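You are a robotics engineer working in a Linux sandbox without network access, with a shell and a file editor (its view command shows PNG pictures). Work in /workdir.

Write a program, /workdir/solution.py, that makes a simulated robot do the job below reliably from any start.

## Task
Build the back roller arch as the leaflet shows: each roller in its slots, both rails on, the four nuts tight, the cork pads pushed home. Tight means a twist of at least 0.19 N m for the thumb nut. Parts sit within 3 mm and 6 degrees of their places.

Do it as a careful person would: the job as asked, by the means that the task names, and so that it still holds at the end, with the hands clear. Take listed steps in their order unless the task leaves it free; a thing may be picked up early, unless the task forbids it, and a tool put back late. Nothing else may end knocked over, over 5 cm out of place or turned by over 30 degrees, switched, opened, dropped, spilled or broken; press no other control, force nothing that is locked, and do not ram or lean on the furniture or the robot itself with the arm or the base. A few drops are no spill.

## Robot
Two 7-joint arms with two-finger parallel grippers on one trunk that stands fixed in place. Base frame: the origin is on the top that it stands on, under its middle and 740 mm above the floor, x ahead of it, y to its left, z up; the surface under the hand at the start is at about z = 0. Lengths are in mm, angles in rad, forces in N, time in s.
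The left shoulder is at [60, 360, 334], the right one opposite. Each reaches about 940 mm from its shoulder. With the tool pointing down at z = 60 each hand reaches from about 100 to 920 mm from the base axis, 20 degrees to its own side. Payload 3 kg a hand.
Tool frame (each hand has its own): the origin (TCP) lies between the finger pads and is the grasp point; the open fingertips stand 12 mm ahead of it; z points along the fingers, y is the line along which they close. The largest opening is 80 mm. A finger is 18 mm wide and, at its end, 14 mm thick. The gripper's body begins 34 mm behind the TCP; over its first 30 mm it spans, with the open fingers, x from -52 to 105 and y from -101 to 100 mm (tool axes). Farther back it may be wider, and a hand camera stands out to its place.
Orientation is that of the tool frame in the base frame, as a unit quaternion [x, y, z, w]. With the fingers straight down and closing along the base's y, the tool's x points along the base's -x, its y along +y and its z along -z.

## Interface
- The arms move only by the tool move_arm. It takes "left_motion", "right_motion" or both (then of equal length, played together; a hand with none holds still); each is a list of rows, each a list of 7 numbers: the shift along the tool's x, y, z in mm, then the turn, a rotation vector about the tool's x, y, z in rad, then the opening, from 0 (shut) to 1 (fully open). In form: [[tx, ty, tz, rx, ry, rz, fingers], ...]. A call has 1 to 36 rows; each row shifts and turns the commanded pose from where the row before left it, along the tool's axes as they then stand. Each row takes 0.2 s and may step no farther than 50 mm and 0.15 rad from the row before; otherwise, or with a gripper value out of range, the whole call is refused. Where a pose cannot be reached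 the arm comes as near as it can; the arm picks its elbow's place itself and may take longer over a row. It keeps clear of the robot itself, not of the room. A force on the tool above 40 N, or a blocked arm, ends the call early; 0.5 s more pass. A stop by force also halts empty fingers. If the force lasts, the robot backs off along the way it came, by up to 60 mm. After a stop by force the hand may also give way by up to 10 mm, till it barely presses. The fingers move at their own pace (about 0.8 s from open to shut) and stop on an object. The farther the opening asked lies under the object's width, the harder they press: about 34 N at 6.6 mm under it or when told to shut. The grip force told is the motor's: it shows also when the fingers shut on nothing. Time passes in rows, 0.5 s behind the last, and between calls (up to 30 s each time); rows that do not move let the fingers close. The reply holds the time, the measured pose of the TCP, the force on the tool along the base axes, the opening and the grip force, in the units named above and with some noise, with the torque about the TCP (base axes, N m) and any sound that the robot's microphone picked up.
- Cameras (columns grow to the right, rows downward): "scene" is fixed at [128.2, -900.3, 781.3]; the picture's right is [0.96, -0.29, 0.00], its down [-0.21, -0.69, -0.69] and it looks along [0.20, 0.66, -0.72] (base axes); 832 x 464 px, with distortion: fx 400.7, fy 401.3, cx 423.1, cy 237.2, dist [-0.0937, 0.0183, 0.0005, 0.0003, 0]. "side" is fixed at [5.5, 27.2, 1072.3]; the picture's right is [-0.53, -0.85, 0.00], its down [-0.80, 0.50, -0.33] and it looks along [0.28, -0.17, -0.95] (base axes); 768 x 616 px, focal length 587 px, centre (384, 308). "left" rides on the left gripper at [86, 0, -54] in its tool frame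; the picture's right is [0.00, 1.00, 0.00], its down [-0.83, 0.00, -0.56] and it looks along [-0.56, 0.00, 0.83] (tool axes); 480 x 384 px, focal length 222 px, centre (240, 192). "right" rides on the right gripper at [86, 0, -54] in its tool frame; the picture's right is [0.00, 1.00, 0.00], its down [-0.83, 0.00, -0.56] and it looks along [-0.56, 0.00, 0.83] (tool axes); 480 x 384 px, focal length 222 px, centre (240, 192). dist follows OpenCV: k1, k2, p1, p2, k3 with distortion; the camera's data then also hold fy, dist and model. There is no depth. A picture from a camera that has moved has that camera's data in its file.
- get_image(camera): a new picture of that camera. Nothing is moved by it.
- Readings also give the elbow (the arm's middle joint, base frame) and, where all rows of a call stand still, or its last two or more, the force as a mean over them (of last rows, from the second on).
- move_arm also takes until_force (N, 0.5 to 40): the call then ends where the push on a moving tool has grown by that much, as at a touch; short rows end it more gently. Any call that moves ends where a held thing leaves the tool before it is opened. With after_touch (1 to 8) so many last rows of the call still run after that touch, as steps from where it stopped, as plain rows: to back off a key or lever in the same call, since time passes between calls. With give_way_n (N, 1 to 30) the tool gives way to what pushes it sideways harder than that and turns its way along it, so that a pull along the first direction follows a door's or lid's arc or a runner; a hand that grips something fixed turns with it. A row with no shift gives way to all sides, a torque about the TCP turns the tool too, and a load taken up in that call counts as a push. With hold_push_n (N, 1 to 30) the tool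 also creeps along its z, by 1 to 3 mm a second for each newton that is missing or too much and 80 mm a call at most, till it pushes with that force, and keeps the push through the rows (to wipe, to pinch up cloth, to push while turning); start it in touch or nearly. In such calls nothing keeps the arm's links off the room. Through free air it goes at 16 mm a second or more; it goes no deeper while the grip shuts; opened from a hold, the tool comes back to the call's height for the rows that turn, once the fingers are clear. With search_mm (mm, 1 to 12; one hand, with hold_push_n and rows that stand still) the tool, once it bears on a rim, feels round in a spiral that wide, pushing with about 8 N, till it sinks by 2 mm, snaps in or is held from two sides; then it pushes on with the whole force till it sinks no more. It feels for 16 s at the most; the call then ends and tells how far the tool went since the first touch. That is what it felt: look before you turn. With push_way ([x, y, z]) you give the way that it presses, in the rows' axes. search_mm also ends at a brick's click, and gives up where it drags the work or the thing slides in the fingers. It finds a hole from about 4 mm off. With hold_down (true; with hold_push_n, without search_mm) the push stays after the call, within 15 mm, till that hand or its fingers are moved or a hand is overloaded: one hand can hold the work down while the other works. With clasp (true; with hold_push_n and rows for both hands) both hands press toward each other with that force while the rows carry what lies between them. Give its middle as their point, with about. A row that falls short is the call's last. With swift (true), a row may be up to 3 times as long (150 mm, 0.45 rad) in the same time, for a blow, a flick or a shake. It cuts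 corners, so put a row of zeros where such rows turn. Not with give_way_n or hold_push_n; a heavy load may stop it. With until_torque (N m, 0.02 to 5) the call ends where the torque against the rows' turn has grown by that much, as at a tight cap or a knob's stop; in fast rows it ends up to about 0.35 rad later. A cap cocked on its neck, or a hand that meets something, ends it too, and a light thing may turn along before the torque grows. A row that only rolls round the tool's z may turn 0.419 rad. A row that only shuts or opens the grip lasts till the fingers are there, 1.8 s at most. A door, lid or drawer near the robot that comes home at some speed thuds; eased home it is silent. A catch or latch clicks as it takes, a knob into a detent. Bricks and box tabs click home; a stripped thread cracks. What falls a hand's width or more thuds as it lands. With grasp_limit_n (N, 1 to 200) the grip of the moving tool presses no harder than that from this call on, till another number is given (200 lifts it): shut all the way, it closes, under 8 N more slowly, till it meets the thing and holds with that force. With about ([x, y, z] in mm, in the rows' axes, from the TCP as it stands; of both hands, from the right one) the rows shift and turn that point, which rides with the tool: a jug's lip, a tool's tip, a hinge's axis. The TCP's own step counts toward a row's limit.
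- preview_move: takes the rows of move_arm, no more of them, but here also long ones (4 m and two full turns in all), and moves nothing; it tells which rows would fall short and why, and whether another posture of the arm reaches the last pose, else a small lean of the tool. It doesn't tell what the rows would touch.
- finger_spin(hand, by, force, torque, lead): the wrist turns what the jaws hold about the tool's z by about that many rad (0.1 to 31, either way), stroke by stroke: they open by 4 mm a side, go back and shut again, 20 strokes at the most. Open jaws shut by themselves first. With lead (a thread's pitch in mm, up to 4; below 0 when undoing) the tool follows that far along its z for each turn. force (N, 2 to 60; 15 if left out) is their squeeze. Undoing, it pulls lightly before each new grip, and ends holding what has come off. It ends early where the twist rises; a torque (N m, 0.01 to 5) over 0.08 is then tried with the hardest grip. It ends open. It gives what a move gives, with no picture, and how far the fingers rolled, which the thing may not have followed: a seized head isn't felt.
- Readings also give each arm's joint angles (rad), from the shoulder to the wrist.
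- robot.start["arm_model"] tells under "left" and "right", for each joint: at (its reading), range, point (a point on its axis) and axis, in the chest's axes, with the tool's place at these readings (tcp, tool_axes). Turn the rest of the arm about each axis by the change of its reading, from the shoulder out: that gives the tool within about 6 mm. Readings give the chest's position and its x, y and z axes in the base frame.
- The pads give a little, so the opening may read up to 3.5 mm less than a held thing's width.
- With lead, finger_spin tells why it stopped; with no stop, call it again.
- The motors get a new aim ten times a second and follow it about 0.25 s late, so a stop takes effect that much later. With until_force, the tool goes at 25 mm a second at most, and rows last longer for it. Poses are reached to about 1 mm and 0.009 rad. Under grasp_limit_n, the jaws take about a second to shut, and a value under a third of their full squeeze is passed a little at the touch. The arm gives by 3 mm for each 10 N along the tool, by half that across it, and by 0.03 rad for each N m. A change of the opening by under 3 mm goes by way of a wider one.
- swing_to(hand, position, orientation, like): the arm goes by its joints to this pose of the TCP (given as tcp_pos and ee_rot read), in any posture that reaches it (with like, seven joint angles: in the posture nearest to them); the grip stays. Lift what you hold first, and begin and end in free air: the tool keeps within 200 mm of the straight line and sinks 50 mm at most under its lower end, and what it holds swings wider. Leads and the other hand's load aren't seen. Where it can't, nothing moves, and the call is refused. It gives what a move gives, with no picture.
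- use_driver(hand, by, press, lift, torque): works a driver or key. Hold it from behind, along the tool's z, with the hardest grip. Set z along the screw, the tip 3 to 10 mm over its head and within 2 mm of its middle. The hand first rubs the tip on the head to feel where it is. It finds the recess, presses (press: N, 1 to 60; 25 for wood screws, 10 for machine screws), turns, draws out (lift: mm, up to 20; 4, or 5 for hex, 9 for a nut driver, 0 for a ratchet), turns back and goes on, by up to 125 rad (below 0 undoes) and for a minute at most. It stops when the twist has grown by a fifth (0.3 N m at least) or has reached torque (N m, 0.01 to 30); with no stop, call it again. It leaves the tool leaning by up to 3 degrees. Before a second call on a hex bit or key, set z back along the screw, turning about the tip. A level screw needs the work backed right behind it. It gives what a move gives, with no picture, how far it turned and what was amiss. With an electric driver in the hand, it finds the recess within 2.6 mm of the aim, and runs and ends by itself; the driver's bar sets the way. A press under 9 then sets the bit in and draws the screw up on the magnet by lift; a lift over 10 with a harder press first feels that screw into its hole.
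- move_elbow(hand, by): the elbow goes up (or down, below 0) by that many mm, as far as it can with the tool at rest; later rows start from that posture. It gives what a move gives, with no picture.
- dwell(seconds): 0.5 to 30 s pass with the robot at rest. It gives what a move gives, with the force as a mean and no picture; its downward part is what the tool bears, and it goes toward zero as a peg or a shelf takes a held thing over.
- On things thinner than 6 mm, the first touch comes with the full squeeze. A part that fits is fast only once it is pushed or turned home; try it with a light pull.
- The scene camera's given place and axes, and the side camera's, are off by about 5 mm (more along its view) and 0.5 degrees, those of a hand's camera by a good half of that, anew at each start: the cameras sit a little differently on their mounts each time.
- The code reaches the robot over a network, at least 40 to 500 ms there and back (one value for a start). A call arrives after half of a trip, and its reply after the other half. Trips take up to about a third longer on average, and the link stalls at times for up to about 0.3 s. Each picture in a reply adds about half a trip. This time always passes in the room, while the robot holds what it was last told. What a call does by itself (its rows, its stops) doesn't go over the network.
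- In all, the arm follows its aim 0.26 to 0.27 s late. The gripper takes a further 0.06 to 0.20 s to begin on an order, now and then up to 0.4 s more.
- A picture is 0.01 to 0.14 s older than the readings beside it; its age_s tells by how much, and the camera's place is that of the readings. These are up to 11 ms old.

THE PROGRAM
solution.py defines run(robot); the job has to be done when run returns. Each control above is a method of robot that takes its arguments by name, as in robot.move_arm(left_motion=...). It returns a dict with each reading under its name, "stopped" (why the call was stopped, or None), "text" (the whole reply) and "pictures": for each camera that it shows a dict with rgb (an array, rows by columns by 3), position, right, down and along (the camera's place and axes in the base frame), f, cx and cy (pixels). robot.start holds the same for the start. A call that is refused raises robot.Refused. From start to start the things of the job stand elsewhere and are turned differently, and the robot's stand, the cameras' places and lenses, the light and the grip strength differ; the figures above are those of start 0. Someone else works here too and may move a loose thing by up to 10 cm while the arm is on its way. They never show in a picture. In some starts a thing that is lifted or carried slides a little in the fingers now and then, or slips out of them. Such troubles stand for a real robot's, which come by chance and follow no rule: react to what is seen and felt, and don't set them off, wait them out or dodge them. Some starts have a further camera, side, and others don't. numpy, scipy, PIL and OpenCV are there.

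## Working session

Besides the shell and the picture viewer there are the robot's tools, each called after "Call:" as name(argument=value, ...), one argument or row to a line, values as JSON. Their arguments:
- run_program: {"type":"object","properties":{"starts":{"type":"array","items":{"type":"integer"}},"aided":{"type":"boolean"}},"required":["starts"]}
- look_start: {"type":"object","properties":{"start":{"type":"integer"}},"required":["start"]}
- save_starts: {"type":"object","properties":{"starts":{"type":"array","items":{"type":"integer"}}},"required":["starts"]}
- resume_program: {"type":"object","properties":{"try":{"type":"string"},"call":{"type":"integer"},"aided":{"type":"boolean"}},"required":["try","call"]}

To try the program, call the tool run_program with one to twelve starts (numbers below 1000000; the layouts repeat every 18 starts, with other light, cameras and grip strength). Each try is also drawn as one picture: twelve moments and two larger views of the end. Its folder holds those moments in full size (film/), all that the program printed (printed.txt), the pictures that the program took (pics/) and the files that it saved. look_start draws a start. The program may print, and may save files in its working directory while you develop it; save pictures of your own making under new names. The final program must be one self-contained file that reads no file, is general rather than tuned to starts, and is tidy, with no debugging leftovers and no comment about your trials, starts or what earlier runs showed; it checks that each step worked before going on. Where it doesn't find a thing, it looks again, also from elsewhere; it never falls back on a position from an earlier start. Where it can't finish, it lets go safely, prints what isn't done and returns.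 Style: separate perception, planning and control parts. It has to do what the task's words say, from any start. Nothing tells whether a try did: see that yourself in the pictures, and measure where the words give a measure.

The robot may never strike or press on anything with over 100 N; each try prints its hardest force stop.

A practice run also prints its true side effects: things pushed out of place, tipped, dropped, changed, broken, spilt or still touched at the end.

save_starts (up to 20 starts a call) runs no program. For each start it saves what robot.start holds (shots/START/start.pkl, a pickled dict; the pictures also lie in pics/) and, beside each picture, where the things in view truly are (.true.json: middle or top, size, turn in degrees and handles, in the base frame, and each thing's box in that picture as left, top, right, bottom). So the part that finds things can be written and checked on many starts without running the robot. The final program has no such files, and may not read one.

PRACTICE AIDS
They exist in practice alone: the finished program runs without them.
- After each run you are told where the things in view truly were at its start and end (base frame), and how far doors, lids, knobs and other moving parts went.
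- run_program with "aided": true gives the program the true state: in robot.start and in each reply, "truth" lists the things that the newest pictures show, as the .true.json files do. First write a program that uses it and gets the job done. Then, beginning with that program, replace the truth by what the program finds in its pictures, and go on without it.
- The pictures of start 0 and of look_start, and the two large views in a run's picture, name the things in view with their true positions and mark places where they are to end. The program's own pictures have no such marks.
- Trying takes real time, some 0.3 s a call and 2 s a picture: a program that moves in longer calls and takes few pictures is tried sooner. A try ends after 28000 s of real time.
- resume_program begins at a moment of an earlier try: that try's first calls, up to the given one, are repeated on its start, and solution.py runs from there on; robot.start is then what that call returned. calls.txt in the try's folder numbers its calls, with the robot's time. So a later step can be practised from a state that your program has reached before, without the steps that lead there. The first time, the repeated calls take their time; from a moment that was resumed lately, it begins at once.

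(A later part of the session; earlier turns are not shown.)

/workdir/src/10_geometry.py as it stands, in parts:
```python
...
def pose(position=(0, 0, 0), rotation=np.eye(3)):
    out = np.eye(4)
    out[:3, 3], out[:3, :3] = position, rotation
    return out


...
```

Call:
run_program(
  starts=[50,40,45,52],
  aided=true,
)

```text
start 50: the program ran to its end; ended at 1026 s after 647 calls; force stops 0; side effects: ra nut00 is still touched; picture: runs/015_start50/film.png
truly, at the start (base frame, mm): arch frame middle [310.0, -180.0, 37.0], turned -79.0 degrees; smooth roller middle [401.0, 253.0, 18.0], turned -95.0 degrees; ridged roller middle [141.0, 153.0, 18.0], turned -17.0 degrees; ball roller middle [290.0, -420.0, 24.0], turned -90.0 degrees; ridged roller middle [290.0, -476.0, 24.0], turned -90.0 degrees; ball roller middle [295.0, 64.0, 24.0], turned -90.0 degrees; ridged roller middle [359.0, -657.0, 18.0], turned -113.0 degrees; smooth roller middle [291.0, -532.0, 24.0], turned -90.0 degrees; curved rail middle [140.0, -137.0, 26.0], turned -85.0 degrees; cork pad middle [462.0, 132.0, 14.0], turned -2.0 degrees; curved rail middle [451.0, -146.0, 26.0], turned -88.0 degrees; cork pad middle [568.0, 139.0, 14.0], turned -160.0 degrees; thumb nut middle [447.0, -565.0, 8.0], turned 138.0 degrees; thumb nut middle [402.0, -466.0, 8.0], turned -52.0 degrees; thumb nut middle [462.0, -434.0, 8.0], turned 163.0 degrees; thumb nut middle [494.0, -495.0, 8.0], turned -79.0 degrees
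truly, at the end (base frame, mm): arch frame middle [310.0, -182.0, 37.0], turned -79.0 degrees; smooth roller middle [332.0, -299.0, 37.0], turned 101.0 degrees; ridged roller middle [310.0, -181.0, 68.0], turned -79.0 degrees; ball roller middle [317.0, -221.0, 64.0], turned -79.0 degrees; ridged roller middle [325.0, -260.0, 54.0], turned -79.0 degrees; ball roller middle [303.0, -142.0, 64.0], turned 101.0 degrees; ridged roller middle [295.0, -103.0, 54.0], turned -79.0 degrees; smooth roller middle [288.0, -64.0, 37.0], turned 101.0 degrees; curved rail middle [245.0, -195.0, 56.0], turned -79.0 degrees; cork pad middle [462.0, 132.0, 14.0], turned -2.0 degrees; curved rail middle [375.0, -169.0, 56.0], turned -79.0 degrees; cork pad middle [568.0, 139.0, 14.0], turned -160.0 degrees; thumb nut middle [280.0, -790.0, 343.0], turned 76.0 degrees; thumb nut middle [406.0, -332.0, 44.0], turned -138.0 degrees; thumb nut middle [344.0, -6.0, 44.0], turned -124.0 degrees; thumb nut middle [214.0, -31.0, 44.0], turned -69.0 degrees
Setback: an arm found no way.
Setback: there is no place to set a thumb nut down.
Setback: there is no place to set a thumb nut down.
Setback: there is no place to set a thumb nut down.
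Setback: there is no place to set a thumb nut down.
Setback: there is no place to set a thumb nut down.
Setback: there is no place to set a thumb nut down.
Setback: there is no place to set a thumb nut down.
Not done: 1 x thumb nut, 2 x cork pad.

start 40: the program ran to its end; ended at 982 s after 565 calls; force stops 4, the hardest at 45 N; side effects: none; picture: runs/015_start40/film.png
truly, at the start (base frame, mm): arch frame middle [351.0, -95.0, 37.0], turned -94.0 degrees; smooth roller middle [328.0, 261.0, 24.0], turned -85.0 degrees; ridged roller middle [323.0, 316.0, 24.0], turned -85.0 degrees; ball roller middle [295.0, -321.0, 24.0], turned -90.0 degrees; ridged roller middle [295.0, -377.0, 24.0], turned -90.0 degrees; ball roller middle [332.0, 204.0, 24.0], turned -85.0 degrees; ridged roller middle [225.0, -579.0, 18.0], turned 148.0 degrees; smooth roller middle [565.0, -486.0, 18.0], turned -2.0 degrees; curved rail middle [214.0, -67.0, 26.0], turned -86.0 degrees; cork pad middle [455.0, 329.0, 14.0], turned 174.0 degrees; curved rail middle [480.0, -66.0, 26.0], turned -91.0 degrees; cork pad middle [545.0, 297.0, 14.0], turned -36.0 degrees; thumb nut middle [444.0, -406.0, 8.0], turned -94.0 degrees; thumb nut middle [615.0, -352.0, 8.0], turned -27.0 degrees; thumb nut middle [147.0, -267.0, 8.0], turned 87.0 degrees; thumb nut middle [421.0, -343.0, 8.0], turned 108.0 degrees
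truly, at the end (base frame, mm): arch frame middle [345.0, -94.0, 37.0], turned -93.0 degrees; smooth roller middle [339.0, -213.0, 37.0], turned 87.0 degrees; ridged roller middle [341.0, -173.0, 54.0], turned -93.0 degrees; ball roller middle [348.0, -54.0, 64.0], turned 87.0 degrees; ridged roller middle [350.0, -14.0, 54.0], turned -93.0 degrees; ball roller middle [342.0, -133.0, 64.0], turned 87.0 degrees; ridged roller middle [346.0, -93.0, 68.0], turned -93.0 degrees; smooth roller middle [351.0, 26.0, 37.0], turned 87.0 degrees; curved rail middle [280.0, -90.0, 56.0], turned -93.0 degrees; cork pad middle [455.0, 329.0, 14.0], turned 174.0 degrees; curved rail middle [432.0, -58.0, 26.0], turned -93.0 degrees; cork pad middle [571.0, 347.0, 14.0], turned -100.0 degrees; thumb nut middle [444.0, -406.0, 8.0], turned -94.0 degrees; thumb nut middle [615.0, -352.0, 8.0], turned -27.0 degrees; thumb nut middle [147.0, -267.0, 8.0], turned 87.0 degrees; thumb nut middle [421.0, -343.0, 8.0], turned 108.0 degrees
Setback: an arm was stopped on its way.
Setback: something has been moved.
Setback: an arm was stopped on its way.
Setback: an arm was stopped on its way.
Setback: something has been moved.
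Setback: an arm was stopped on its way.
Setback: a rail was not found.
Setback: a rail was not found.
Not done: 1 x rail, 4 x thumb nut, 2 x cork pad.

start 45: the program ran to its end; ended at 996 s after 599 calls; force stops 0; side effects: st green lead b was pushed out of place; st red lead b was pushed out of place; picture: runs/015_start45/film.png
truly, at the start (base frame, mm): arch frame middle [364.0, -160.0, 37.0], turned -90.0 degrees; smooth roller middle [295.0, 120.0, 24.0], turned -90.0 degrees; ridged roller middle [293.0, 237.0, 18.0], turned -100.0 degrees; ball roller middle [298.0, -407.0, 24.0], turned -92.0 degrees; ridged roller middle [296.0, -462.0, 24.0], turned -92.0 degrees; ball roller middle [295.0, 64.0, 24.0], turned -90.0 degrees; ridged roller middle [248.0, -684.0, 18.0], turned 36.0 degrees; smooth roller middle [294.0, -518.0, 24.0], turned -92.0 degrees; curved rail middle [184.0, -245.0, 26.0], turned -90.0 degrees; cork pad middle [523.0, 75.0, 14.0], turned -88.0 degrees; curved rail middle [473.0, -180.0, 26.0], turned -89.0 degrees; cork pad middle [609.0, 166.0, 14.0], turned -106.0 degrees; thumb nut middle [419.0, -434.0, 8.0], turned -154.0 degrees; thumb nut middle [587.0, -448.0, 8.0], turned 112.0 degrees; thumb nut middle [497.0, -581.0, 8.0], turned 15.0 degrees; thumb nut middle [408.0, -519.0, 8.0], turned 71.0 degrees
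truly, at the end (base frame, mm): arch frame middle [364.0, -160.0, 37.0], turned -90.0 degrees; smooth roller middle [364.0, -40.0, 37.0], turned 89.0 degrees; ridged roller middle [363.0, -80.0, 54.0], turned -91.0 degrees; ball roller middle [364.0, -121.0, 65.0], turned -90.0 degrees; ridged roller middle [363.0, -160.0, 68.0], turned -90.0 degrees; ball roller middle [364.0, -199.0, 64.0], turned 91.0 degrees; ridged roller middle [363.0, -240.0, 54.0], turned 90.0 degrees; smooth roller middle [363.0, -280.0, 37.0], turned -91.0 degrees; curved rail middle [430.0, -160.0, 56.0], turned -90.0 degrees; cork pad middle [523.0, 75.0, 14.0], turned -88.0 degrees; curved rail middle [207.0, 368.0, 26.0], turned -125.0 degrees; cork pad middle [609.0, 166.0, 14.0], turned -106.0 degrees; thumb nut middle [419.0, -434.0, 8.0], turned -154.0 degrees; thumb nut middle [587.0, -448.0, 8.0], turned 112.0 degrees; thumb nut middle [497.0, -581.0, 8.0], turned 15.0 degrees; thumb nut middle [408.0, -519.0, 8.0], turned 71.0 degrees
Setback: a ball roller slipped out of the fingers.
Setback: a rail slipped out of the fingers.
Setback: a rail was not found.
Setback: an arm was stopped on its way.
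Setback: a rail was not found.
Setback: something has been moved.
Setback: a rail was not found.
Setback: a rail was not found.
Not done: 1 x rail, 4 x thumb nut, 2 x cork pad.

start 52: the program ran to its end; ended at 1295 s after 711 calls; force stops 0; side effects: none; picture: runs/015_start52/film.png
truly, at the start (base frame, mm): arch frame middle [331.0, -184.0, 37.0], turned -88.0 degrees; smooth roller middle [231.0, 106.0, 24.0], turned -98.0 degrees; ridged roller middle [77.0, -188.0, 18.0], turned 141.0 degrees; ball roller middle [301.0, -410.0, 24.0], turned -89.0 degrees; ridged roller middle [303.0, -466.0, 24.0], turned -89.0 degrees; ball roller middle [224.0, 50.0, 24.0], turned -98.0 degrees; ridged roller middle [212.0, -642.0, 18.0], turned -97.0 degrees; smooth roller middle [304.0, -522.0, 24.0], turned -89.0 degrees; curved rail middle [214.0, -181.0, 26.0], turned -92.0 degrees; cork pad middle [422.0, 86.0, 14.0], turned -110.0 degrees; curved rail middle [454.0, -200.0, 26.0], turned -88.0 degrees; cork pad middle [534.0, 186.0, 14.0], turned 162.0 degrees; thumb nut middle [443.0, -468.0, 8.0], turned -68.0 degrees; thumb nut middle [635.0, -422.0, 8.0], turned 95.0 degrees; thumb nut middle [418.0, -536.0, 8.0], turned 50.0 degrees; thumb nut middle [533.0, -484.0, 8.0], turned -165.0 degrees
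truly, at the end (base frame, mm): arch frame middle [332.0, -188.0, 37.0], turned -88.0 degrees; smooth roller middle [329.0, -68.0, 37.0], turned 92.0 degrees; ridged roller middle [330.0, -108.0, 54.0], turned -88.0 degrees; ball roller middle [333.0, -228.0, 64.0], turned -88.0 degrees; ridged roller middle [335.0, -268.0, 54.0], turned -88.0 degrees; ball roller middle [332.0, -149.0, 64.0], turned -88.0 degrees; ridged roller middle [333.0, -187.0, 68.0], turned -88.0 degrees; smooth roller middle [335.0, -307.0, 37.0], turned -88.0 degrees; curved rail middle [270.0, -183.0, 65.0], turned -85.0 degrees; cork pad middle [422.0, 86.0, 14.0], turned -110.0 degrees; curved rail middle [398.0, -186.0, 56.0], turned -88.0 degrees; cork pad middle [534.0, 186.0, 14.0], turned 162.0 degrees; thumb nut middle [443.0, -468.0, 8.0], turned -68.0 degrees; thumb nut middle [635.0, -422.0, 8.0], turned 95.0 degrees; thumb nut middle [418.0, -536.0, 8.0], turned 50.0 degrees; thumb nut middle [533.0, -484.0, 8.0], turned -165.0 degrees
Setback: a ball roller slipped out of the fingers.
Setback: a rail would not go onto its seat.
Setback: a rail slipped out of the fingers.
Setback: a rail slipped out of the fingers.
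Setback: a rail was not found.
Setback: a rail was not found.
Setback: a rail was not found.
Setback: a rail was not found.
Not done: 1 x rail, 4 x thumb nut, 2 x cork pad.
```

```bash
cd /workdir; cat > dev/lg.sh <<'E'
#!/bin/bash
# lg.sh run from to [m]: merged log between call numbers
d=$(ls -d /workdir/runs/$1); ( cat $d/log.txt; [ -n "$4" ] && sed 's/ [0-9.]*s\( \|$\)/ /; s/the commanded pose.*//; s/stopped in row/STOP/; s/the force on the tool//; s/, /,/g' $d/moves.txt ) | awk -v a=$2 -v b=$3 '{n=substr($2,2)+0; if(n>=a&&n<=b) print n, ($3~/^(move_|swing|finge)/?0:1), $0}' | sort -s -n -k1,1 -k2,2 | cut -d' ' -f4- | sed 's/ roller//; s/thumb //; s/cork //; s/ -\?0.0 -\?0.0>/>/g; s/  */ /g; s/Transfer //' | cut -c1-${W:-190}
E
chmod +x dev/lg.sh; tail -qn1 runs/015*/log.txt; dev/lg.sh 015_start50 0 130 | grep -v found;  echo; dev/lg.sh 015_start50 130 700 | grep -v 'fit \(frame\|ridged\|ball\|smooth\)' | tail -78
```

```text
982 #565 real 653.95 cpu 145.04
996 #599 real 670.84 cpu 133.31
1026 #647 real 786.49 cpu 89.50
1295 #711 real 1522.04 cpu 801.93
#49 cand leaflet<522.9 -198.2 0.0|1.0> score 0.79 sup 0.92 col 0.79 spr 0.45
#49 cand leaflet<435.6 483.0 0.0|0.1> score 0.59 sup 0.06 col 0.71 spr 0.37
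#49 cand leaflet<523.8 -248.3 -0.0|1.1> score 0.58 sup 0.09 col 0.70 spr 0.52
#49 cand leaflet<521.9 -138.4 0.0|1.0> score 0.57 sup 0.36 col 0.54 spr 0.55
#49 cand leaflet<431.1 510.0 -0.0|-3.1> score 0.55 sup 0.12 col 0.76 spr 0.46
#49 cand rail<450.9 -145.8 0.0|-88.3> score 0.91 sup 0.72 col 0.96 spr 0.14
#49 cand rail<139.8 -137.4 0.0|-85.4> score 0.81 sup 0.74 col 0.91 spr 0.15
#49 cand rail<-53.1 -899.2 0.0|-90.9> score 0.31 sup 0.05 col 0.80 spr 1.55
#49 cand rail<138.9 -776.6 0.0|3.2> score 0.31 sup 0.11 col 0.52 spr 0.53
#49 cand rail<-50.3 -628.3 -0.0|-92.7> score 0.30 sup 0.11 col 0.45 spr 1.09
#49 cand rail<77.0 -781.0 -0.0|-2.5> score 0.29 sup 0.15 col 0.67 spr 0.42
#49 cand ball<290.4 -419.4 23.9|0.1> score 0.74 sup 0.65 col 0.87 spr 0.43
#49 cand ball<295.2 63.8 23.2|0.2> score 0.72 sup 0.51 col 0.88 spr 0.25
#49 cand ball<102.8 -1037.5 18.8|12.7> score 0.55 sup 0.15 col 0.88 spr 1.96
#49 cand ball<43.3 -1036.2 18.9|12.1> score 0.53 sup 0.14 col 0.88 spr 2.92
#49 cand ball<441.1 394.6 17.4|-94.8> score 0.40 sup 0.25 col 0.85 spr 0.85
#49 cand ball<438.2 341.1 26.6|-84.2> score 0.39 sup 0.26 col 0.73 spr 0.68
#49 cand smooth<290.8 -531.7 23.7|0.2> score 0.61 sup 0.51 col 0.79 spr 0.23
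#49 cand smooth<402.2 253.4 16.2|-4.3> score 0.55 sup 0.54 col 0.90 spr 0.20
#49 cand smooth<-44.6 -915.4 24.7|-92.5> score 0.42 sup 0.12 col 0.98 spr 2.12
#49 cand smooth<-11.4 -918.1 17.8|-90.3> score 0.37 sup 0.10 col 0.94 spr 2.21
#49 cand smooth<-19.3 -871.0 19.2|15.6> score 0.33 sup 0.07 col 0.74 spr 2.28
#49 cand smooth<-52.4 -684.9 28.8|-89.8> score 0.32 sup 0.12 col 0.72 spr 0.99
#49 cand long rack<294.9 121.9 -0.0|-89.9> score 0.65 sup 0.23 col 0.64 spr 0.12
#49 cand long rack<290.9 -504.0 0.0|-89.8> score 0.63 sup 0.48 col 0.95 spr 0.09
#49 cand long rack<290.7 -478.5 0.0|-89.9> score 0.54 sup 0.22 col 0.77 spr 0.13
#49 cand long rack<295.1 147.7 0.0|-89.9> score 0.53 sup 0.34 col 0.53 spr 0.12
#49 cand long rack<295.0 92.8 0.0|-89.9> score 0.53 sup 0.36 col 0.51 spr 0.11
#49 cand short rack<295.0 120.8 0.0|-89.9> score 0.80 sup 0.42 col 0.97 spr 0.10
#49 cand short rack<427.2 135.4 0.0|-89.8> score 0.36 sup 0.12 col 0.39 spr 0.24
#49 cand short rack<163.0 120.2 0.0|90.1> score 0.35 sup 0.24 col 0.56 spr 0.19
#49 cand short rack<361.4 120.6 0.0|-3.8> score 0.29 sup 0.12 col 0.41 spr 0.22
#49 cand short rack<520.7 118.5 0.0|78.0> score 0.28 sup 0.08 col 0.42 spr 0.32
#49 cand pad<461.9 132.0 0.0|-92.2> score 0.82 sup 0.72 col 0.98 spr 0.32
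#49 cand pad<568.7 138.7 -0.0|-70.5> score 0.71 sup 0.72 col 1.00 spr 0.34
#49 cand pad<144.5 167.9 -0.0|72.1> score 0.67 sup 0.44 col 0.85 spr 0.50
#49 cand pad<136.6 141.7 0.0|72.8> score 0.66 sup 0.50 col 0.91 spr 0.48
#49 cand pad<370.3 -659.9 -0.0|-23.0> score 0.59 sup 0.44 col 0.85 spr 0.34
#49 cand pad<294.4 -474.6 -0.0|1.4> score 0.52 sup 0.28 col 0.88 spr 0.45
#49 cand ridged<140.8 152.3 18.4|72.9> score 0.77 sup 0.64 col 0.90 spr 0.35
#49 cand ridged<290.5 -475.6 23.6|0.1> score 0.74 sup 0.75 col 0.97 spr 0.29
#49 cand ridged<359.1 -657.0 18.3|-22.8> score 0.70 sup 0.65 col 0.91 spr 0.19
#49 cand ridged<161.2 217.0 23.0|73.2> score 0.38 sup 0.14 col 0.54 spr 1.59
#49 cand ridged<360.5 -474.6 23.5|1.9> score 0.34 sup 0.29 col 0.58 spr 0.32
#49 cand ridged<118.5 86.7 17.7|69.8> score 0.33 sup 0.22 col 0.16 spr 0.49
#49 cand ridged<244.2 -455.4 20.5|-64.7> score 0.33 sup 0.15 col 0.17 spr 1.95
#49 cand nut<493.8 -494.8 -0.0|2.7> score 0.80 sup 0.68 col 0.97 spr 0.17
#49 cand nut<461.7 -434.3 -0.0|-1.2> score 0.79 sup 0.63 col 0.97 spr 0.16
#49 cand nut<402.6 -466.3 -0.0|-5.9> score 0.76 sup 0.65 col 0.97 spr 0.15
#49 cand nut<378.2 401.6 0.0|1.4> score 0.74 sup 0.28 col 0.95 spr 0.29
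#49 cand nut<447.4 -564.9 0.0|0.0> score 0.72 sup 0.70 col 0.91 spr 0.17
#49 cand nut<375.2 656.3 0.0|-0.5> score 0.25 sup 0.20 col 0.36 spr 0.70
#49 cand nut<380.5 608.8 0.0|-0.5> score 0.25 sup 0.15 col 0.35 spr 0.53
#49 cand nut<375.0 452.7 0.0|-0.6> score 0.23 sup 0.16 col 0.36 spr 0.44
#49 PLAN ridged<359.1 -657.0 18.3|-22.8> right <359.1 -657.0 18.3|-22.8> -> [-80. 0.] <294.5 -101.9 54.3|10.9> 0.67
#57 fit ridged<358.7 -657.1 18.3|-22.7> moved [0.41 0.08] sup 0.70 col 0.91 spr 0.12 1 ERR [-0.3 -0.1 0.3] yaw 0.3 tilt 0
#67 fit ridged<295.3 -102.6 152.5|10.0 -0.6 -0.1> moved [1.29 0.80] sup 0.75 col 0.88 spr 0.34 1 ERR [ 0.3 -0.6 -0.5] yaw -1.0 tilt 8
#67 fit frame<309.8 -180.5 -0.0|-79.1> moved [0.15 0.01] sup 0.75 col 0.99 spr 0.08 1 ERR [-0.2 -0.5 1.5] yaw -0.1 tilt 0
#72 fit ridged<295.0 -102.2 99.9|11.0 0.4 0.2> moved [0.40 0.36] sup 0.81 col 0.88 spr 0.34 1 ERR [-0. -0.2 -0.1] yaw -1.0 tilt 8
#72 fit frame<309.6 -180.4 -0.0|-79.1> moved [0.23 0.02] sup 0.81 col 0.91 spr 0.10 1 ERR [-0.4 -0.4 1.5] yaw -0.1 tilt 0
#76 lowered 0 height 2.92 tipping -0.04 [-0.2 0.3 -0.8]
#79 fit ridged<294.3 -101.7 87.5|11.3 -2.2 0.2> moved [0.20 2.48] sup 0.85 col 0.88 spr 0.33 1 ERR [ 0.3 -0.7 -0.5] yaw -0.7 tilt 8
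#79 fit frame<309.9 -180.6 -0.0|-79.1> moved [0.36 0.03] sup 0.82 col 0.92 spr 0.12 1 ERR [-0.1 -0.6 1.5] yaw -0.1 tilt 0
#83 lowered 1 height 0.72 tipping -0.08 [ 2. -2.7 -1.1]
#88 fit frame<309.7 -180.5 -0.0|-79.1> moved [0.25 0.02] sup 0.78 col 0.96 spr 0.09 1 ERR [-0.3 -0.5 1.5] yaw -0.1 tilt 0
#88 fit ridged<294.9 -102.3 54.2|11.1 0.1 0.1> moved [0.49 0.23] sup 0.77 col 0.92 spr 0.33 1 ERR [-0.1 -0.3 0.2] yaw 0.1 tilt 0
#88 seat error [0.49 0.20]
#88 PLAN ridged<140.8 152.3 18.4|72.9> right <140.8 152.3 18.4|72.9> -> [0. 0.] <309.7 -180.5 68.0|10.9> 1.14
#93 fit ridged<140.9 152.3 18.4|72.7> moved [0.04 0.15] sup 0.71 col 0.92 spr 0.12 1 ERR [-0.1 -0.7 0.4] yaw -0.3 tilt 0
#104 fit ridged<309.2 -179.8 167.3|11.7 -0.3 -0.3> moved [1.25 0.68] sup 0.86 col 0.87 spr 0.32 1 ERR [0.2 1.2 0.3] yaw 0.7 tilt 5
#104 fit frame<309.7 -180.3 -0.0|-79.1> moved [0.21 0.02] sup 0.73 col 0.94 spr 0.06 1 ERR [-0.3 -0.3 1.5] yaw -0.1 tilt 0
#109 fit ridged<309.6 -181.3 113.6|10.8 0.4 -0.1> moved [0.28 0.14] sup 0.89 col 0.87 spr 0.32 1 ERR [-0.4 0.7 -0.4] yaw 0.8 tilt 5
#109 fit frame<309.7 -180.4 -0.0|-79.1> moved [0.08 0.01] sup 0.75 col 0.99 spr 0.08 1 ERR [-0.3 -0.4 1.5] yaw -0.1 tilt 0
#113 lowered 0 height 1.42 tipping -0.08 [ 0.4 0. -1.5]
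#118 fit frame<309.9 -180.4 -0.0|-79.1> moved [0.23 0.00] sup 0.75 col 0.99 spr 0.07 1 ERR [-0.1 -0.4 1.5] yaw -0.1 tilt 0
#118 fit ridged<308.9 -180.4 68.1|10.8 -0.0 0.1> moved [0.99 0.14] sup 0.78 col 0.94 spr 0.33 1 ERR [-0.1 -0.4 0.1] yaw -0.2 tilt 0
#118 seat error [0.99 0.12]
#118 PLAN ridged<290.5 -475.6 23.6|0.1> right <290.5 -475.6 23.6|0.1> -> [80. 0.] <325.0 -259.0 54.3|10.9 -0.0 16.0> 4.82
#124 fit ridged<290.6 -476.0 23.6|0.1> moved [0.38 0.07] sup 0.78 col 0.89 spr 0.12 1 ERR [ 0.6 -0. -0.4] yaw 0.1 tilt 0

#153 seat error [0.59 0.08]
#153 PLAN ball<295.2 63.8 23.2|0.2> left <295.2 63.8 23.2|0.2> -> [-40. 0.] <302.0 -141.0 64.6|-169.1 0.0 8.0> 2.72
#180 lowered 0 height 4.51 tipping 0.02 [-0.1 0.8 0.1]
#187 lowered 1 height 0.33 tipping 0.01 [ 0.2 -3.6 -0.5]
#192 seat error [1.46 0.52]
#192 PLAN ball<290.4 -419.4 23.9|0.1> left <290.4 -418.5 29.9|-179.9 0.0 8.0> -> [40. 0.] <317.3 -219.7 70.6|-169.1> 5.83
#204 no route
#204 no route
#204 no route
#204 no route
#204 no route
#216 lowered 0 height 2.50 tipping -0.01 [ 1.2 -0.3 -1. ]
#223 lowered 1 height -0.11 tipping -0.00 [-0.8 -0.8 -1.2]
#228 seat error [0.66 0.43]
#228 PLAN smooth<290.8 -531.7 23.7|0.2> right <290.8 -532.5 29.6|0.2 -0.0 8.0> -> [-120. 0.] <286.6 -61.7 43.1|-169.1 0.0 8.0> 5.65
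#256 lowered 0 height 0.51 tipping -0.03 [ 0.4 0.4 -1.1]
#261 seat error [0.30 0.24]
#261 PLAN smooth<402.2 253.4 16.2|-4.3> left <402.1 252.6 22.1|-4.3 0.0 8.0> -> [120. 0.] <332.6 -299.0 43.1|-169.1 0.0 -8.0> 7.21
#291 lowered 0 height -0.08 tipping 0.12 [-0.6 -0.2 0.5]
#296 seat error [inf inf]
#296 no route
#309 seat error [0.80 0.21]
#309 PLAN rail<450.9 -145.8 0.0|-88.3> right <450.3 -123.8 54.0|91.7> -> [ 0. 66.] <370.1 -146.4 96.0|100.9> 5.79
#313 fit rail<451.0 -146.1 0.0|-88.4> moved [0.35 0.06] sup 0.91 col 0.98 spr 0.49 1 ERR [-0. -0.1 0. ] yaw -0.4 tilt 0
#323 fit rail<374.5 -167.7 143.2|-79.1 -0.2 0.5> moved [1.87 0.94] sup 0.93 col 1.00 spr 1.73 1 ERR [0.3 2.3 0.2] yaw -0.1 tilt 1
#336 fit rail<374.7 -168.8 68.1|-79.0 -0.0 -0.1> moved [1.93 0.55] sup 0.71 col 0.96 spr 1.29 1 ERR [-0.2 0.3 0.1] yaw -0.0 tilt 0
#340 lowered 0 height 19.12 tipping 0.07 [0.4 0.2 0.3]
#349 fit rail<373.8 -167.6 54.4|-79.1 -0.3 0.2> moved [0.40 0.46] sup 0.52 col 0.99 spr 1.19 17 ERR [-0.3 0.5 0.4] yaw -0.1 tilt 0
#353 lowered 1 height 11.90 tipping 0.04 [-0.8 -0.6 0. ]
#360 fit rail<374.9 -167.8 30.4|-79.1 -0.2 0.4> moved [0.48 0.41] sup 0.66 col 0.99 spr 1.25 1 ERR [0.7 0.2 0.4] yaw -0.1 tilt 0
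#360 seat error [0.48 0.41]
#360 PLAN rail<139.8 -137.4 0.0|-85.4> left <138.1 -115.4 54.0|-85.4> -> [ 0. -66.] <240.9 -171.2 95.9|-79.1> 6.14
#365 fit rail<139.7 -137.8 0.0|-85.4> moved [0.46 0.02] sup 0.82 col 0.91 spr 0.50 1 ERR [-0.3 -0.8 0. ] yaw -0.4 tilt 0
#375 fit rail<244.9 -188.8 139.3|-78.9 6.7 0.3> moved [4.87 6.25] sup 0.89 col 0.99 spr 6.91 17 ERR [ 0.4 -0.8 0.1] yaw 0.1 tilt 6
#386 fit rail<245.9 -191.5 68.6|-78.8 -0.6 0.8> moved [0.74 0.61] sup 0.73 col 0.80 spr 0.83 1 ERR [ 0.5 -0.3 0.6] yaw 0.2 tilt 1
#390 lowered 0 height 11.85 tipping -0.06 [ 1.3 -1.9 -0.8]
#397 fit rail<244.3 -193.4 30.7|-79.1 0.3 -0.3> moved [0.92 0.44] sup 0.65 col 0.75 spr 0.95 1 ERR [ 0.5 -0.6 0.7] yaw -0.1 tilt 0
#397 seat error [0.92 0.44]
#397 PLAN nut<461.7 -434.3 -0.0|-1.2> right <461.7 -434.3 13.5|-1.2> -> [-166. 66.] <342.7 -4.9 59.5|85.9> 1.44
#404 fit nut<461.5 -434.5 -0.0|0.5> moved [0.25 1.70] sup 0.65 col 0.93 spr 0.15 1 ERR [-0.5 -0.5 -0.5] yaw 0.0 tilt 0
#414 fit nut<342.7 -4.5 146.7|85.8> moved [0.19 0.09] sup 0.83 col 0.94 spr 1.32 1 ERR [0.7 0.5 0.2] yaw 0.0 tilt 0
#419 fit nut<343.3 -4.6 66.7|85.8 -0.2 0.0> moved [0.09 0.23] sup 0.86 col 0.95 spr 1.27 1 ERR [ 0.3 0.3 -0.8] yaw 0.0 tilt 0
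#423 lowered 0 height 7.62 tipping -0.04 [ 1.1 0.7 -0.4]
#475 screwed 36.60 [-3.00 0.60] [0.02 0.11 0.19 0.19 0.14 0.10 0.07] 24.3
#479 fit nut<343.0 -6.1 37.5|-79.0 0.2 -0.3> moved [0.79 0.35] sup 0.60 col 0.95 spr 1.18 4 ERR [ 1. -0.1 1.1] yaw 0.0 tilt 0
#479 seat error [0.79 0.35]
#479 PLAN nut<493.8 -494.8 -0.0|2.7> right <493.8 -494.8 13.5|2.7> -> [-166. -66.] <213.1 -30.8 59.5|131.0> 1.84
#484 fit nut<493.6 -495.0 -0.0|-2.3> moved [0.31 5.06] sup 0.65 col 0.94 spr 0.15 1 ERR [-0.4 -0. -0.5] yaw 0.0 tilt 0
#494 fit nut<213.1 -30.4 145.7|130.8 -0.3 0.4> moved [0.44 0.36] sup 0.79 col 0.58 spr 1.34 1 ERR [0.2 0.6 0.2] yaw 0.0 tilt 1
#499 fit nut<211.8 -31.8 67.2|130.8 -0.2 0.1> moved [0.32 0.30] sup 0.81 col 0.50 spr 1.31 1 ERR [-0.2 0.2 -0.3] yaw 0.0 tilt 1
#503 lowered 0 height 8.31 tipping 0.02 [-0.9 -0.4 -0.7]
#551 screwed 38.00 [-2 2] [0.10 0.14 0.17 0.16 0.09 0.08 0.16] 23.7
#555 fit nut<213.7 -30.9 37.3|-79.3 0.9 -0.2> moved [0.77 0.91] sup 0.63 col 0.95 spr 1.22 1 ERR [ 0.7 -0. 0.9] yaw 0.0 tilt 0
#555 seat error [0.77 0.91]
#555 PLAN nut<402.6 -466.3 -0.0|-5.9> right <402.6 -466.3 13.5|-5.9> -> [166. 66.] <404.4 -332.3 59.5|-79.3> 2.13
#560 fit nut<402.4 -466.5 0.0|1.8> moved [0.37 7.74] sup 0.73 col 0.85 spr 0.14 1 ERR [ 0.4 -0.5 -0.5] yaw 0.0 tilt 0
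#570 fit nut<404.8 -331.6 146.3|-79.3 0.3 -0.5> moved [0.75 0.41] sup 0.74 col 0.63 spr 1.44 1 ERR [-0.1 0.3 -0.2] yaw 0.0 tilt 1
#575 fit nut<405.0 -332.7 66.2|-79.3 -0.4 -0.1> moved [0.95 0.44] sup 0.82 col 0.65 spr 1.37 1 ERR [ 0. 0.4 -0.3] yaw 0.0 tilt 0
#579 lowered 0 height 9.11 tipping -0.05 [-0.1 -0.1 -0.1]
#626 screwed 36.00 [-4.00 0.00] [-0.08 0.06 0.21 0.16 0.17 0.11 0.01] 24.7
#630 fit nut<405.6 -332.4 37.4|-79.2 0.1 0.2> moved [0.70 0.22] sup 0.70 col 0.91 spr 1.15 1 ERR [-0.4 -0.5 0.9] yaw 0.0 tilt 0
#630 seat error [0.70 0.22]
#630 PLAN nut<447.4 -564.9 0.0|0.0> right <447.4 -564.9 13.5|0.0> -> [166. -66.] <276.4 -357.5 59.5|-64.2> 5.32
#634 fit nut<447.2 -565.2 0.0|-0.7> moved [0.30 0.72] sup 0.69 col 0.92 spr 0.14 1 ERR [ 0.2 -0.2 -0.5] yaw 0.0 tilt 0
#641 REFUSED swing_to it found no way there; nothing moved
#642 REFUSED swing_to it found no way there; nothing moved
#644 REFUSED swing_to it found no way there; nothing moved
#645 REFUSED swing_to it found no way there; nothing moved
#646 REFUSED swing_to it found no way there; nothing moved
#646 SETBACK an arm found no way
#646 SETBACK there is no place to set a nut down
#646 SETBACK there is no place to set a nut down
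#646 SETBACK there is no place to set a nut down
#646 SETBACK there is no place to set a nut down
#646 SETBACK there is no place to set a nut down
#646 SETBACK there is no place to set a nut down
#646 SETBACK there is no place to set a nut down
#647 real 786.49 cpu 89.50
```

```bash
cd /workdir; sed -i 's/( cat $d\/log.txt;/( grep -v "${X:- cand }" $d\/log.txt;/; s/s\/Transfer \/\/'"'"'/s\/Transfer \/\/; s\/ col [0-9.]* spr\/ s\/; s\/ yaw -\\?0.[0-4] tilt 0\/\/; s\/moved \/\/'"'"'/' dev/lg.sh; for s in 40 45 52; do echo == $s; grep -E 'SETBACK|PLAN.*rail|lost' runs/015_start$s/log.txt | cut -d' ' -f2- | cut -c1-150; done
```

```text
== 40
#259 SETBACK an arm was stopped on its way
#275 lost smooth roller<570.0 -450.0 18.0|0.0 0.0 0.0>
#275 SETBACK something has been moved
#295 SETBACK an arm was stopped on its way
#322 SETBACK an arm was stopped on its way
#426 PLAN Transfer rail<213.0 -67.4 0.0|-85.8 -0.0 -0.0> left <213.9 -89.4 53.9|-85.8 -0.0 6.0> -> [ 0. 66.] <277.7 -112.0 95.9|-93.2 -0.0 6.0> 6.33
#489 PLAN shove rail<480.2 -66.0 0.0|-90.6 -0.0 -0.0> right <481.9 -214.5 31.2|-0.6 15.0 -0.0> [ 0.77 80.    0.  ] 17.19
#498 lost rail<480.2 -66.0 0.0|-90.6 -0.0 -0.0>
#498 SETBACK something has been moved
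#500 SETBACK an arm was stopped on its way
#532 SETBACK a rail was not found
#564 SETBACK a rail was not found
== 45
#165 lost ball roller<294.0 63.9 60.9|0.1 -0.2 -0.5>
#165 SETBACK a ball roller slipped out of the fingers
#336 PLAN Transfer rail<183.3 -244.5 0.0|-90.1 0.0 0.0> left <183.3 -222.5 54.0|-90.1 0.0 0.0> -> [ 0. 66.] <430.2 -138.2 95.9|-90.5 0.0 0.0> 5.97
#385 PLAN shove rail<472.8 -180.3 0.0|-89.0 0.0 -0.0> right <473.7 -50.4 41.2|1.0 15.0 -0.0> [  1.82 -99.98  -0.  ] 17.05
#400 lost rail<474.8 -280.0 0.0|-88.9 0.0 -0.0>
#406 PLAN Transfer rail<475.8 -277.2 0.0|-89.2 -0.0 -0.0> left <475.4 -299.2 53.9|-89.2 -0.0 6.0> -> [  0. -66.] <296.9 -180.9 95.9|-90.5 0.0 6.0> 7.5
#425 lost rail<298.4 -158.5 141.7|-90.1 -0.3 0.2>
#425 SETBACK a rail slipped out of the fingers
#472 SETBACK a rail was not found
#475 SETBACK an arm was stopped on its way
#498 SETBACK a rail was not found
#526 PLAN Transfer rail<88.5 -785.7 0.0|-0.8 -0.0 -0.0> right <110.5 -786.0 54.0|-0.8 -0.0 -0.0> -> [  0. -66.] <298.0 -136.9 95.9|89.5 -0.0 -0.0> 6.0
#530 lost rail<88.5 -785.7 0.0|-0.8 -0.0 -0.0>
#530 SETBACK something has been moved
#573 SETBACK a rail was not found
#598 SETBACK a rail was not found
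== 52
#199 lost ball roller<302.7 -408.9 73.6|1.5 0.0 0.0>
#199 SETBACK a ball roller slipped out of the fingers
#318 PLAN Transfer rail<453.7 -200.4 0.0|-88.2 -0.0 0.0> right <454.4 -222.4 54.0|91.8 0.0 -0.0> -> [ 0. 66.] <398.4 -203.5 95.9|92.4 0.0 0.0> 6.34
#412 SETBACK a rail would not go onto its seat
#429 PLAN Transfer rail<510.0 -600.0 0.0|30.0 0.0 0.0> right <529.1 -589.0 54.0|30.0 -0.0 0.0> -> [ 0. 66.] <396.9 -159.3 95.9|92.4 0.0 0.0> 5.56
#439 lost rail<510.2 -599.3 50.0|30.6 0.1 0.1>
#439 SETBACK a rail slipped out of the fingers
#445 PLAN Transfer rail<514.2 -599.0 -0.0|29.1 0.0 0.0> right <533.4 -588.3 54.0|29.1 0.0 0.0> -> [ 0. 66.] <396.9 -159.3 95.9|92.4 0.0 0.0> 5.56
#493 PLAN Transfer rail<213.6 -181.2 0.0|87.9 0.0 -0.0> left <212.1 -203.1 53.9|-92.1 -0.0 6.0> -> [  0. -66.] <265.9 -212.2 95.9|-88.4 -0.0 6.0> 7.28
#568 lost rail<266.5 -192.7 51.9|91.7 0.4 -0.3>
#568 SETBACK a rail slipped out of the fingers
#617 SETBACK a rail was not found
#648 SETBACK a rail was not found
#680 SETBACK a rail was not found
#710 SETBACK a rail was not found
```

View /workdir/runs/015_start45/film.png

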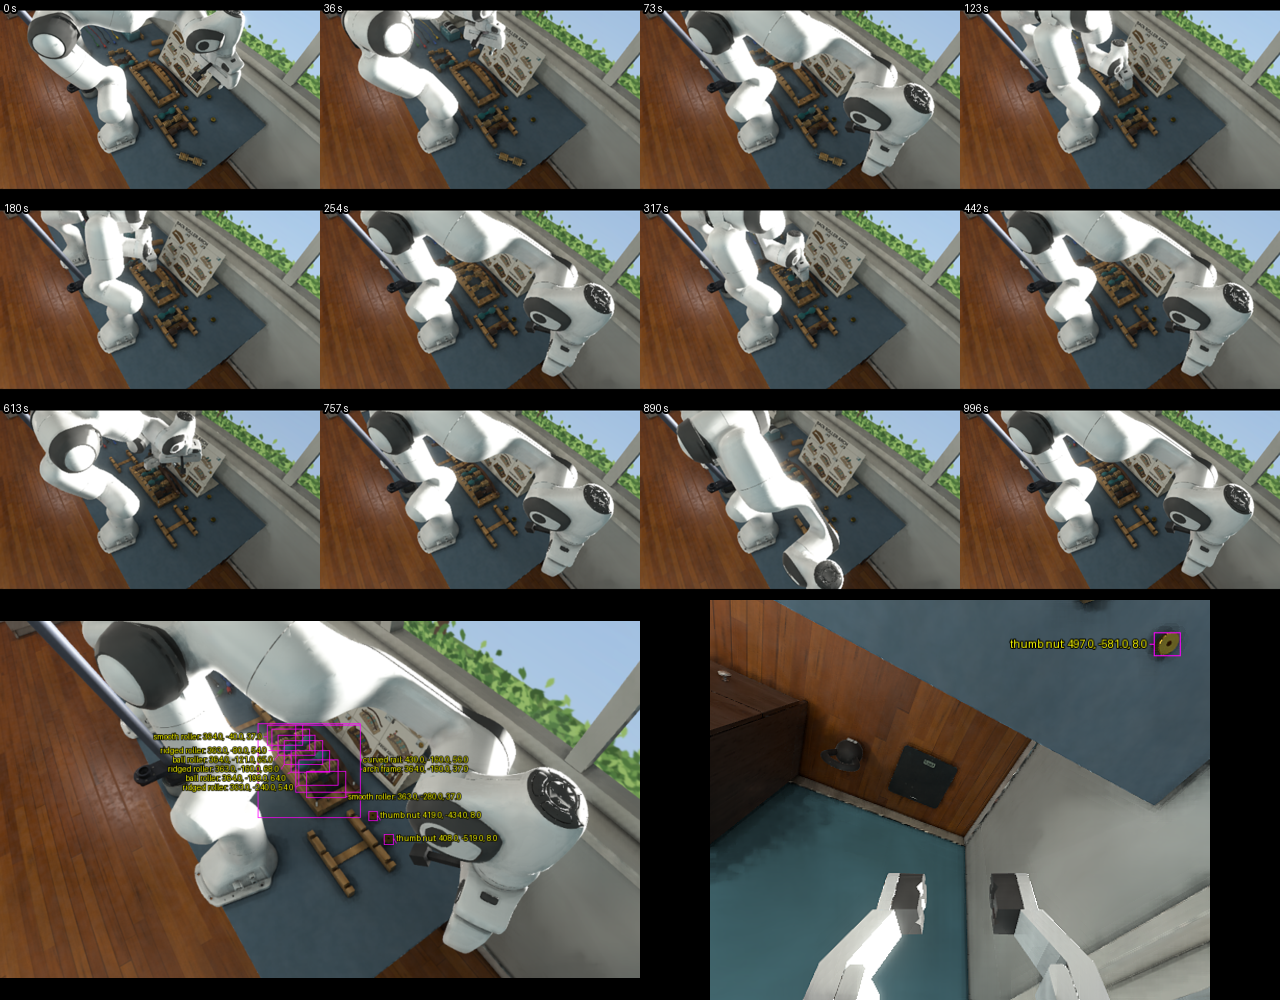

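```bash
cd /workdir; export W=150; L=dev/lg.sh; $L 015_start45 162 165 m; echo; $L 015_start45 412 427 m; echo;  $L 015_start52 196 199 m; echo; $L 015_start52 436 439 m; echo;  $L 015_start52 556 569 m
```

```text
#162 move_ l 12 <295.7 64.6 24.8|179.5 -0.1 7.8> F [-0.3,0.7,-0.2] M [-0.01,0.01,0.0] gap 27.6 
#163 move_ l 1 <295.7 64.6 24.8|179.5 -0.1 7.8> F [0.0,-0.6,-1.0] M [0.01,-0.03,-0.03] gap 13.0 
#164 move_ l 10 <294.8 64.0 61.5|179.8 0.1 8.3> F [0.9,0.3,-0.2] M [-0.01,0.01,0.0] gap 0.0 STOP 9 (left hand): the held thing left the tool; 
#165 move_ l 4 <294.9 64.1 61.6|179.8 0.1 8.3> F [0.5,0.0,0.0] M [-0.03,0.0,-0.02] gap 0.0 
#165 lost ball<294.0 63.9 60.9|0.1 -0.2 -0.5>
#165 SETBACK a ball slipped out of the fingers

#412 swing l 0 <469.9 -299.3 333.5|-89.0 -0.1 6.0> F [0.2,-0.4,0.3] M [0.0,0.01,0.02] gap 27.4 
#413 swing l 0 <469.9 -299.4 113.4|-89.0 0.1 6.0> F [-0.2,-0.4,0.5] M [-0.03,-0.01,0.01] gap 27.4 
#414 move_ l 1 <469.9 -299.4 113.4|-89.0 0.1 6.0> F [-0.1,0.2,0.6] M [0.04,0.01,-0.02] gap 27.4 
#415 fit rail<475.3 -276.7 0.0|-88.9> [0.74 0.28] sup 0.70 s 0.49 1 ERR [0.3 0.3 0. ]
#416 move_ l 2 <470.2 -298.2 99.2|-89.0 -0.2 5.7> F [-0.3,-0.4,0.4] M [-0.04,0.01,0.0] gap 27.4 
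#417 move_ l 2 <470.0 -299.9 98.8|-88.7 0.0 6.2> F [-0.3,-0.3,0.5] M [0.01,-0.03,0.0] gap 27.4 
#418 move_ l 2 <469.9 -298.1 98.6|-88.7 0.0 6.2> F [-0.3,0.1,-0.5] M [-0.02,0.0,0.03] gap 27.4 
#419 move_ l 12 <474.5 -299.4 54.4|-89.2 0.3 5.8> F [-0.8,0.3,0.3] M [-0.03,-0.03,0.0] gap 27.4 
#420 move_ l 1 <474.4 -299.3 54.1|-89.3 0.3 5.8> F [0.3,0.6,-0.4] M [0.02,0.01,-0.01] gap 17.6 
#421 move_ l 10 <475.7 -298.2 103.2|-88.7 -0.1 6.3> F [-0.3,0.2,0.0] M [-0.05,-0.01,0.01] gap 17.7 
#422 move_ l 1 <475.5 -298.1 102.8|-88.9 -0.1 6.3> F [-0.2,0.5,-1.1] M [-0.02,0.03,0.0] gap 17.7 
#423 swing r 0 <270.0 -793.9 301.3|-64.7 6.2 -10.0> F [0.5,0.4,0.8] M [-0.03,0.01,0.01] gap 0.0 
#424 swing l 0 <433.2 -286.6 135.2|-90.3 -0.1 6.2> F [2.8,-0.4,0.3] M [0.08,-0.16,-0.39] gap 17.6 
#425 swing l 0 <297.5 -180.5 195.6|-90.3 -0.2 5.9> F [-0.3,0.3,-0.6] M [0.02,0.0,0.0] gap 6.7 
#425 lost rail<298.4 -158.5 141.7|-90.1 -0.3 0.2>
#425 SETBACK a rail slipped out of the fingers
#426 swing l 0 <247.3 186.6 271.1|-44.1 4.5 -18.8> F [0.2,0.6,-0.2] M [0.01,0.02,0.03] gap 6.7 
#427 swing l 0 <121.5 558.6 247.1|12.2 45.6 11.8> F [-0.3,0.2,-0.5] M [0.0,-0.01,0.0] gap 6.7 

#196 move_ l 12 <300.9 -410.0 30.9|-178.5 0.0 7.9> F [0.3,0.2,-0.3] M [-0.01,-0.01,0.0] gap 28.2 
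#197 move_ l 1 <301.0 -409.9 30.7|-178.5 0.0 7.9> F [-0.4,-0.6,-0.6] M [0.02,-0.01,-0.02] gap 13.0 
#198 move_ l 10 <302.1 -409.3 80.0|-178.5 0.0 7.9> F [0.0,-0.1,0.5] M [0.0,-0.02,0.0] gap 0.0 STOP 10 (left hand): the held thing left the tool; 
#199 move_ l 4 <302.2 -409.3 80.0|-178.5 0.0 7.9> F [0.1,-0.8,0.4] M [0.03,0.0,-0.01] gap 0.0 
#199 lost ball<302.7 -408.9 73.6|1.5>
#199 SETBACK a ball slipped out of the fingers
#199 no route

#436 move_ r 12 <528.3 -588.9 52.9|29.9 -0.0 0.1> F [0.4,-0.2,-1.0] M [0.02,-0.01,0.01] gap 27.8 
#437 move_ r 1 <528.3 -588.8 52.8|29.9> F [0.1,0.1,-0.1] M [-0.09,0.06,0.0] gap 17.7 
#438 move_ r 11 <528.9 -588.3 102.8|30.4 0.1 0.1> F [1.3,-0.2,0.9] M [0.0,0.01,-0.01] gap 0.1 STOP 11 (right hand): the held thing left the tool; 
#439 move_ r 4 <528.8 -588.4 102.8|30.4 0.1 0.1> F [0.2,-0.4,0.4] M [-0.02,0.0,0.01] gap 0.1 
#439 lost rail<510.2 -599.3 50.0|30.6 0.1 0.1>
#439 SETBACK a rail slipped out of the fingers

#556 move_ l 8 <266.5 -218.0 107.4|-86.7 17.2 5.5> F [0.2,0.6,1.7] M [-0.01,-0.03,-0.06] gap 16.8 STOP 4 (left hand): changed by as much as was asked;
#556 lowered 4 height 23.09 tipping 0.02 [0.2 0.6 1.7]
#557 move_ l 1 <267.3 -219.5 110.5|-86.3 17.2 5.7> F [0.7,-0.3,-0.1] M [-0.04,0.0,-0.12] gap 16.8 
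#558 move_ l 2 <264.8 -219.3 110.3|-86.1 17.5 5.3> F [0.1,0.0,-0.9] M [-0.01,0.02,-0.04] gap 16.7 
#559 move_ l 2 <264.7 -219.0 109.6|-86.5 17.2 5.7> F [1.1,0.7,-1.2] M [0.04,-0.01,0.02] gap 16.7 
#560 move_ l 2 <264.1 -218.6 110.6|-86.2 17.5 5.3> F [0.2,0.6,-0.2] M [-0.02,0.0,-0.07] gap 16.7 
#561 move_ l 8 <264.3 -219.0 107.6|-86.2 17.7 5.3> F [0.2,0.5,-0.1] M [0.02,-0.01,-0.05] gap 16.7 STOP 4 (left hand): changed by as much as was asked;
#561 lowered 5 height 23.29 tipping 0.04 [ 0.2 0.5 -0.1]
#562 move_ l 1 <264.4 -218.4 110.4|-86.7 17.2 5.8> F [-0.7,0.0,-0.1] M [-0.04,-0.01,0.01] gap 16.7 
#562 no route
#562 no route
#562 no route
#562 no route
#562 no route
#562 no route
#562 no route
#562 no route
#562 no route
#562 no route
#562 no route
#562 no route
#562 no route
#562 no route
#562 no route
#562 no route
#562 no route
#562 no route
#562 no route
#562 no route
#562 no route
#562 no route
#562 no route
#562 no route
#562 no route
#562 no route
#562 no route
#562 no route
#562 no route
#562 no route
#562 no route
#562 no route
#562 no route
#562 no route
#562 no route
#562 no route
#562 no route
#562 no route
#562 no route
#562 no route
#562 no route
#562 no route
#562 no route
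#562 no route
#562 no route
#562 no route
#562 no route
#562 no route
#562 no route
#562 no route
#562 no route
#562 no route
#562 no route
#562 no route
#562 no route
#562 no route
#562 no route
#562 no route
#562 no route
#562 no route
#563 move_ l 1 <264.4 -218.5 110.5|-86.7 17.3 5.8> F [1.0,-0.2,-0.5] M [-0.01,0.0,0.0] gap 16.7 
#564 fit rail<266.5 -190.1 54.6|91.5 -1.4 -1.2> [2.19 1.89] sup 0.53 s 7.23 17 ERR [-4. -2.8 6.5] yaw 1.5 tilt 11
#564 fit frame<331.7 -188.3 -0.0|-88.3> [0.23 0.14] sup 0.61 col None spr 0.52 1 ERR [-0.3 -0.3 1.5]
#565 move_ l 2 <264.9 -220.2 112.9|-86.7 16.0 4.6> F [0.4,0.0,-0.7] M [0.02,0.0,-0.03] gap 16.7 
#566 move_ l 2 <264.4 -218.8 112.8|-86.7 15.8 4.3> F [-0.2,0.5,0.0] M [0.0,0.0,-0.06] gap 16.7 
#567 move_ l 2 <265.3 -219.1 111.7|-86.7 15.5 4.9> F [0.8,0.1,0.7] M [0.01,-0.01,-0.01] gap 16.7 
#568 move_ l 7 <265.3 -219.3 108.7|-86.7 15.4 4.8> F [-0.1,-0.4,-0.5] M [0.0,0.01,-0.02] gap 0.1 STOP 4 (left hand): changed by as much as was asked; 
#568 lost rail<266.5 -192.7 51.9|91.7 0.4 -0.3>
#568 SETBACK a rail slipped out of the fingers
#568 no route
#568 no route
#569 swing l 0 <348.1 -57.1 596.1|-84.7 -1.8 29.5> F [0.6,0.8,0.5] M [0.01,-0.01,0.01] gap 0.1 
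```

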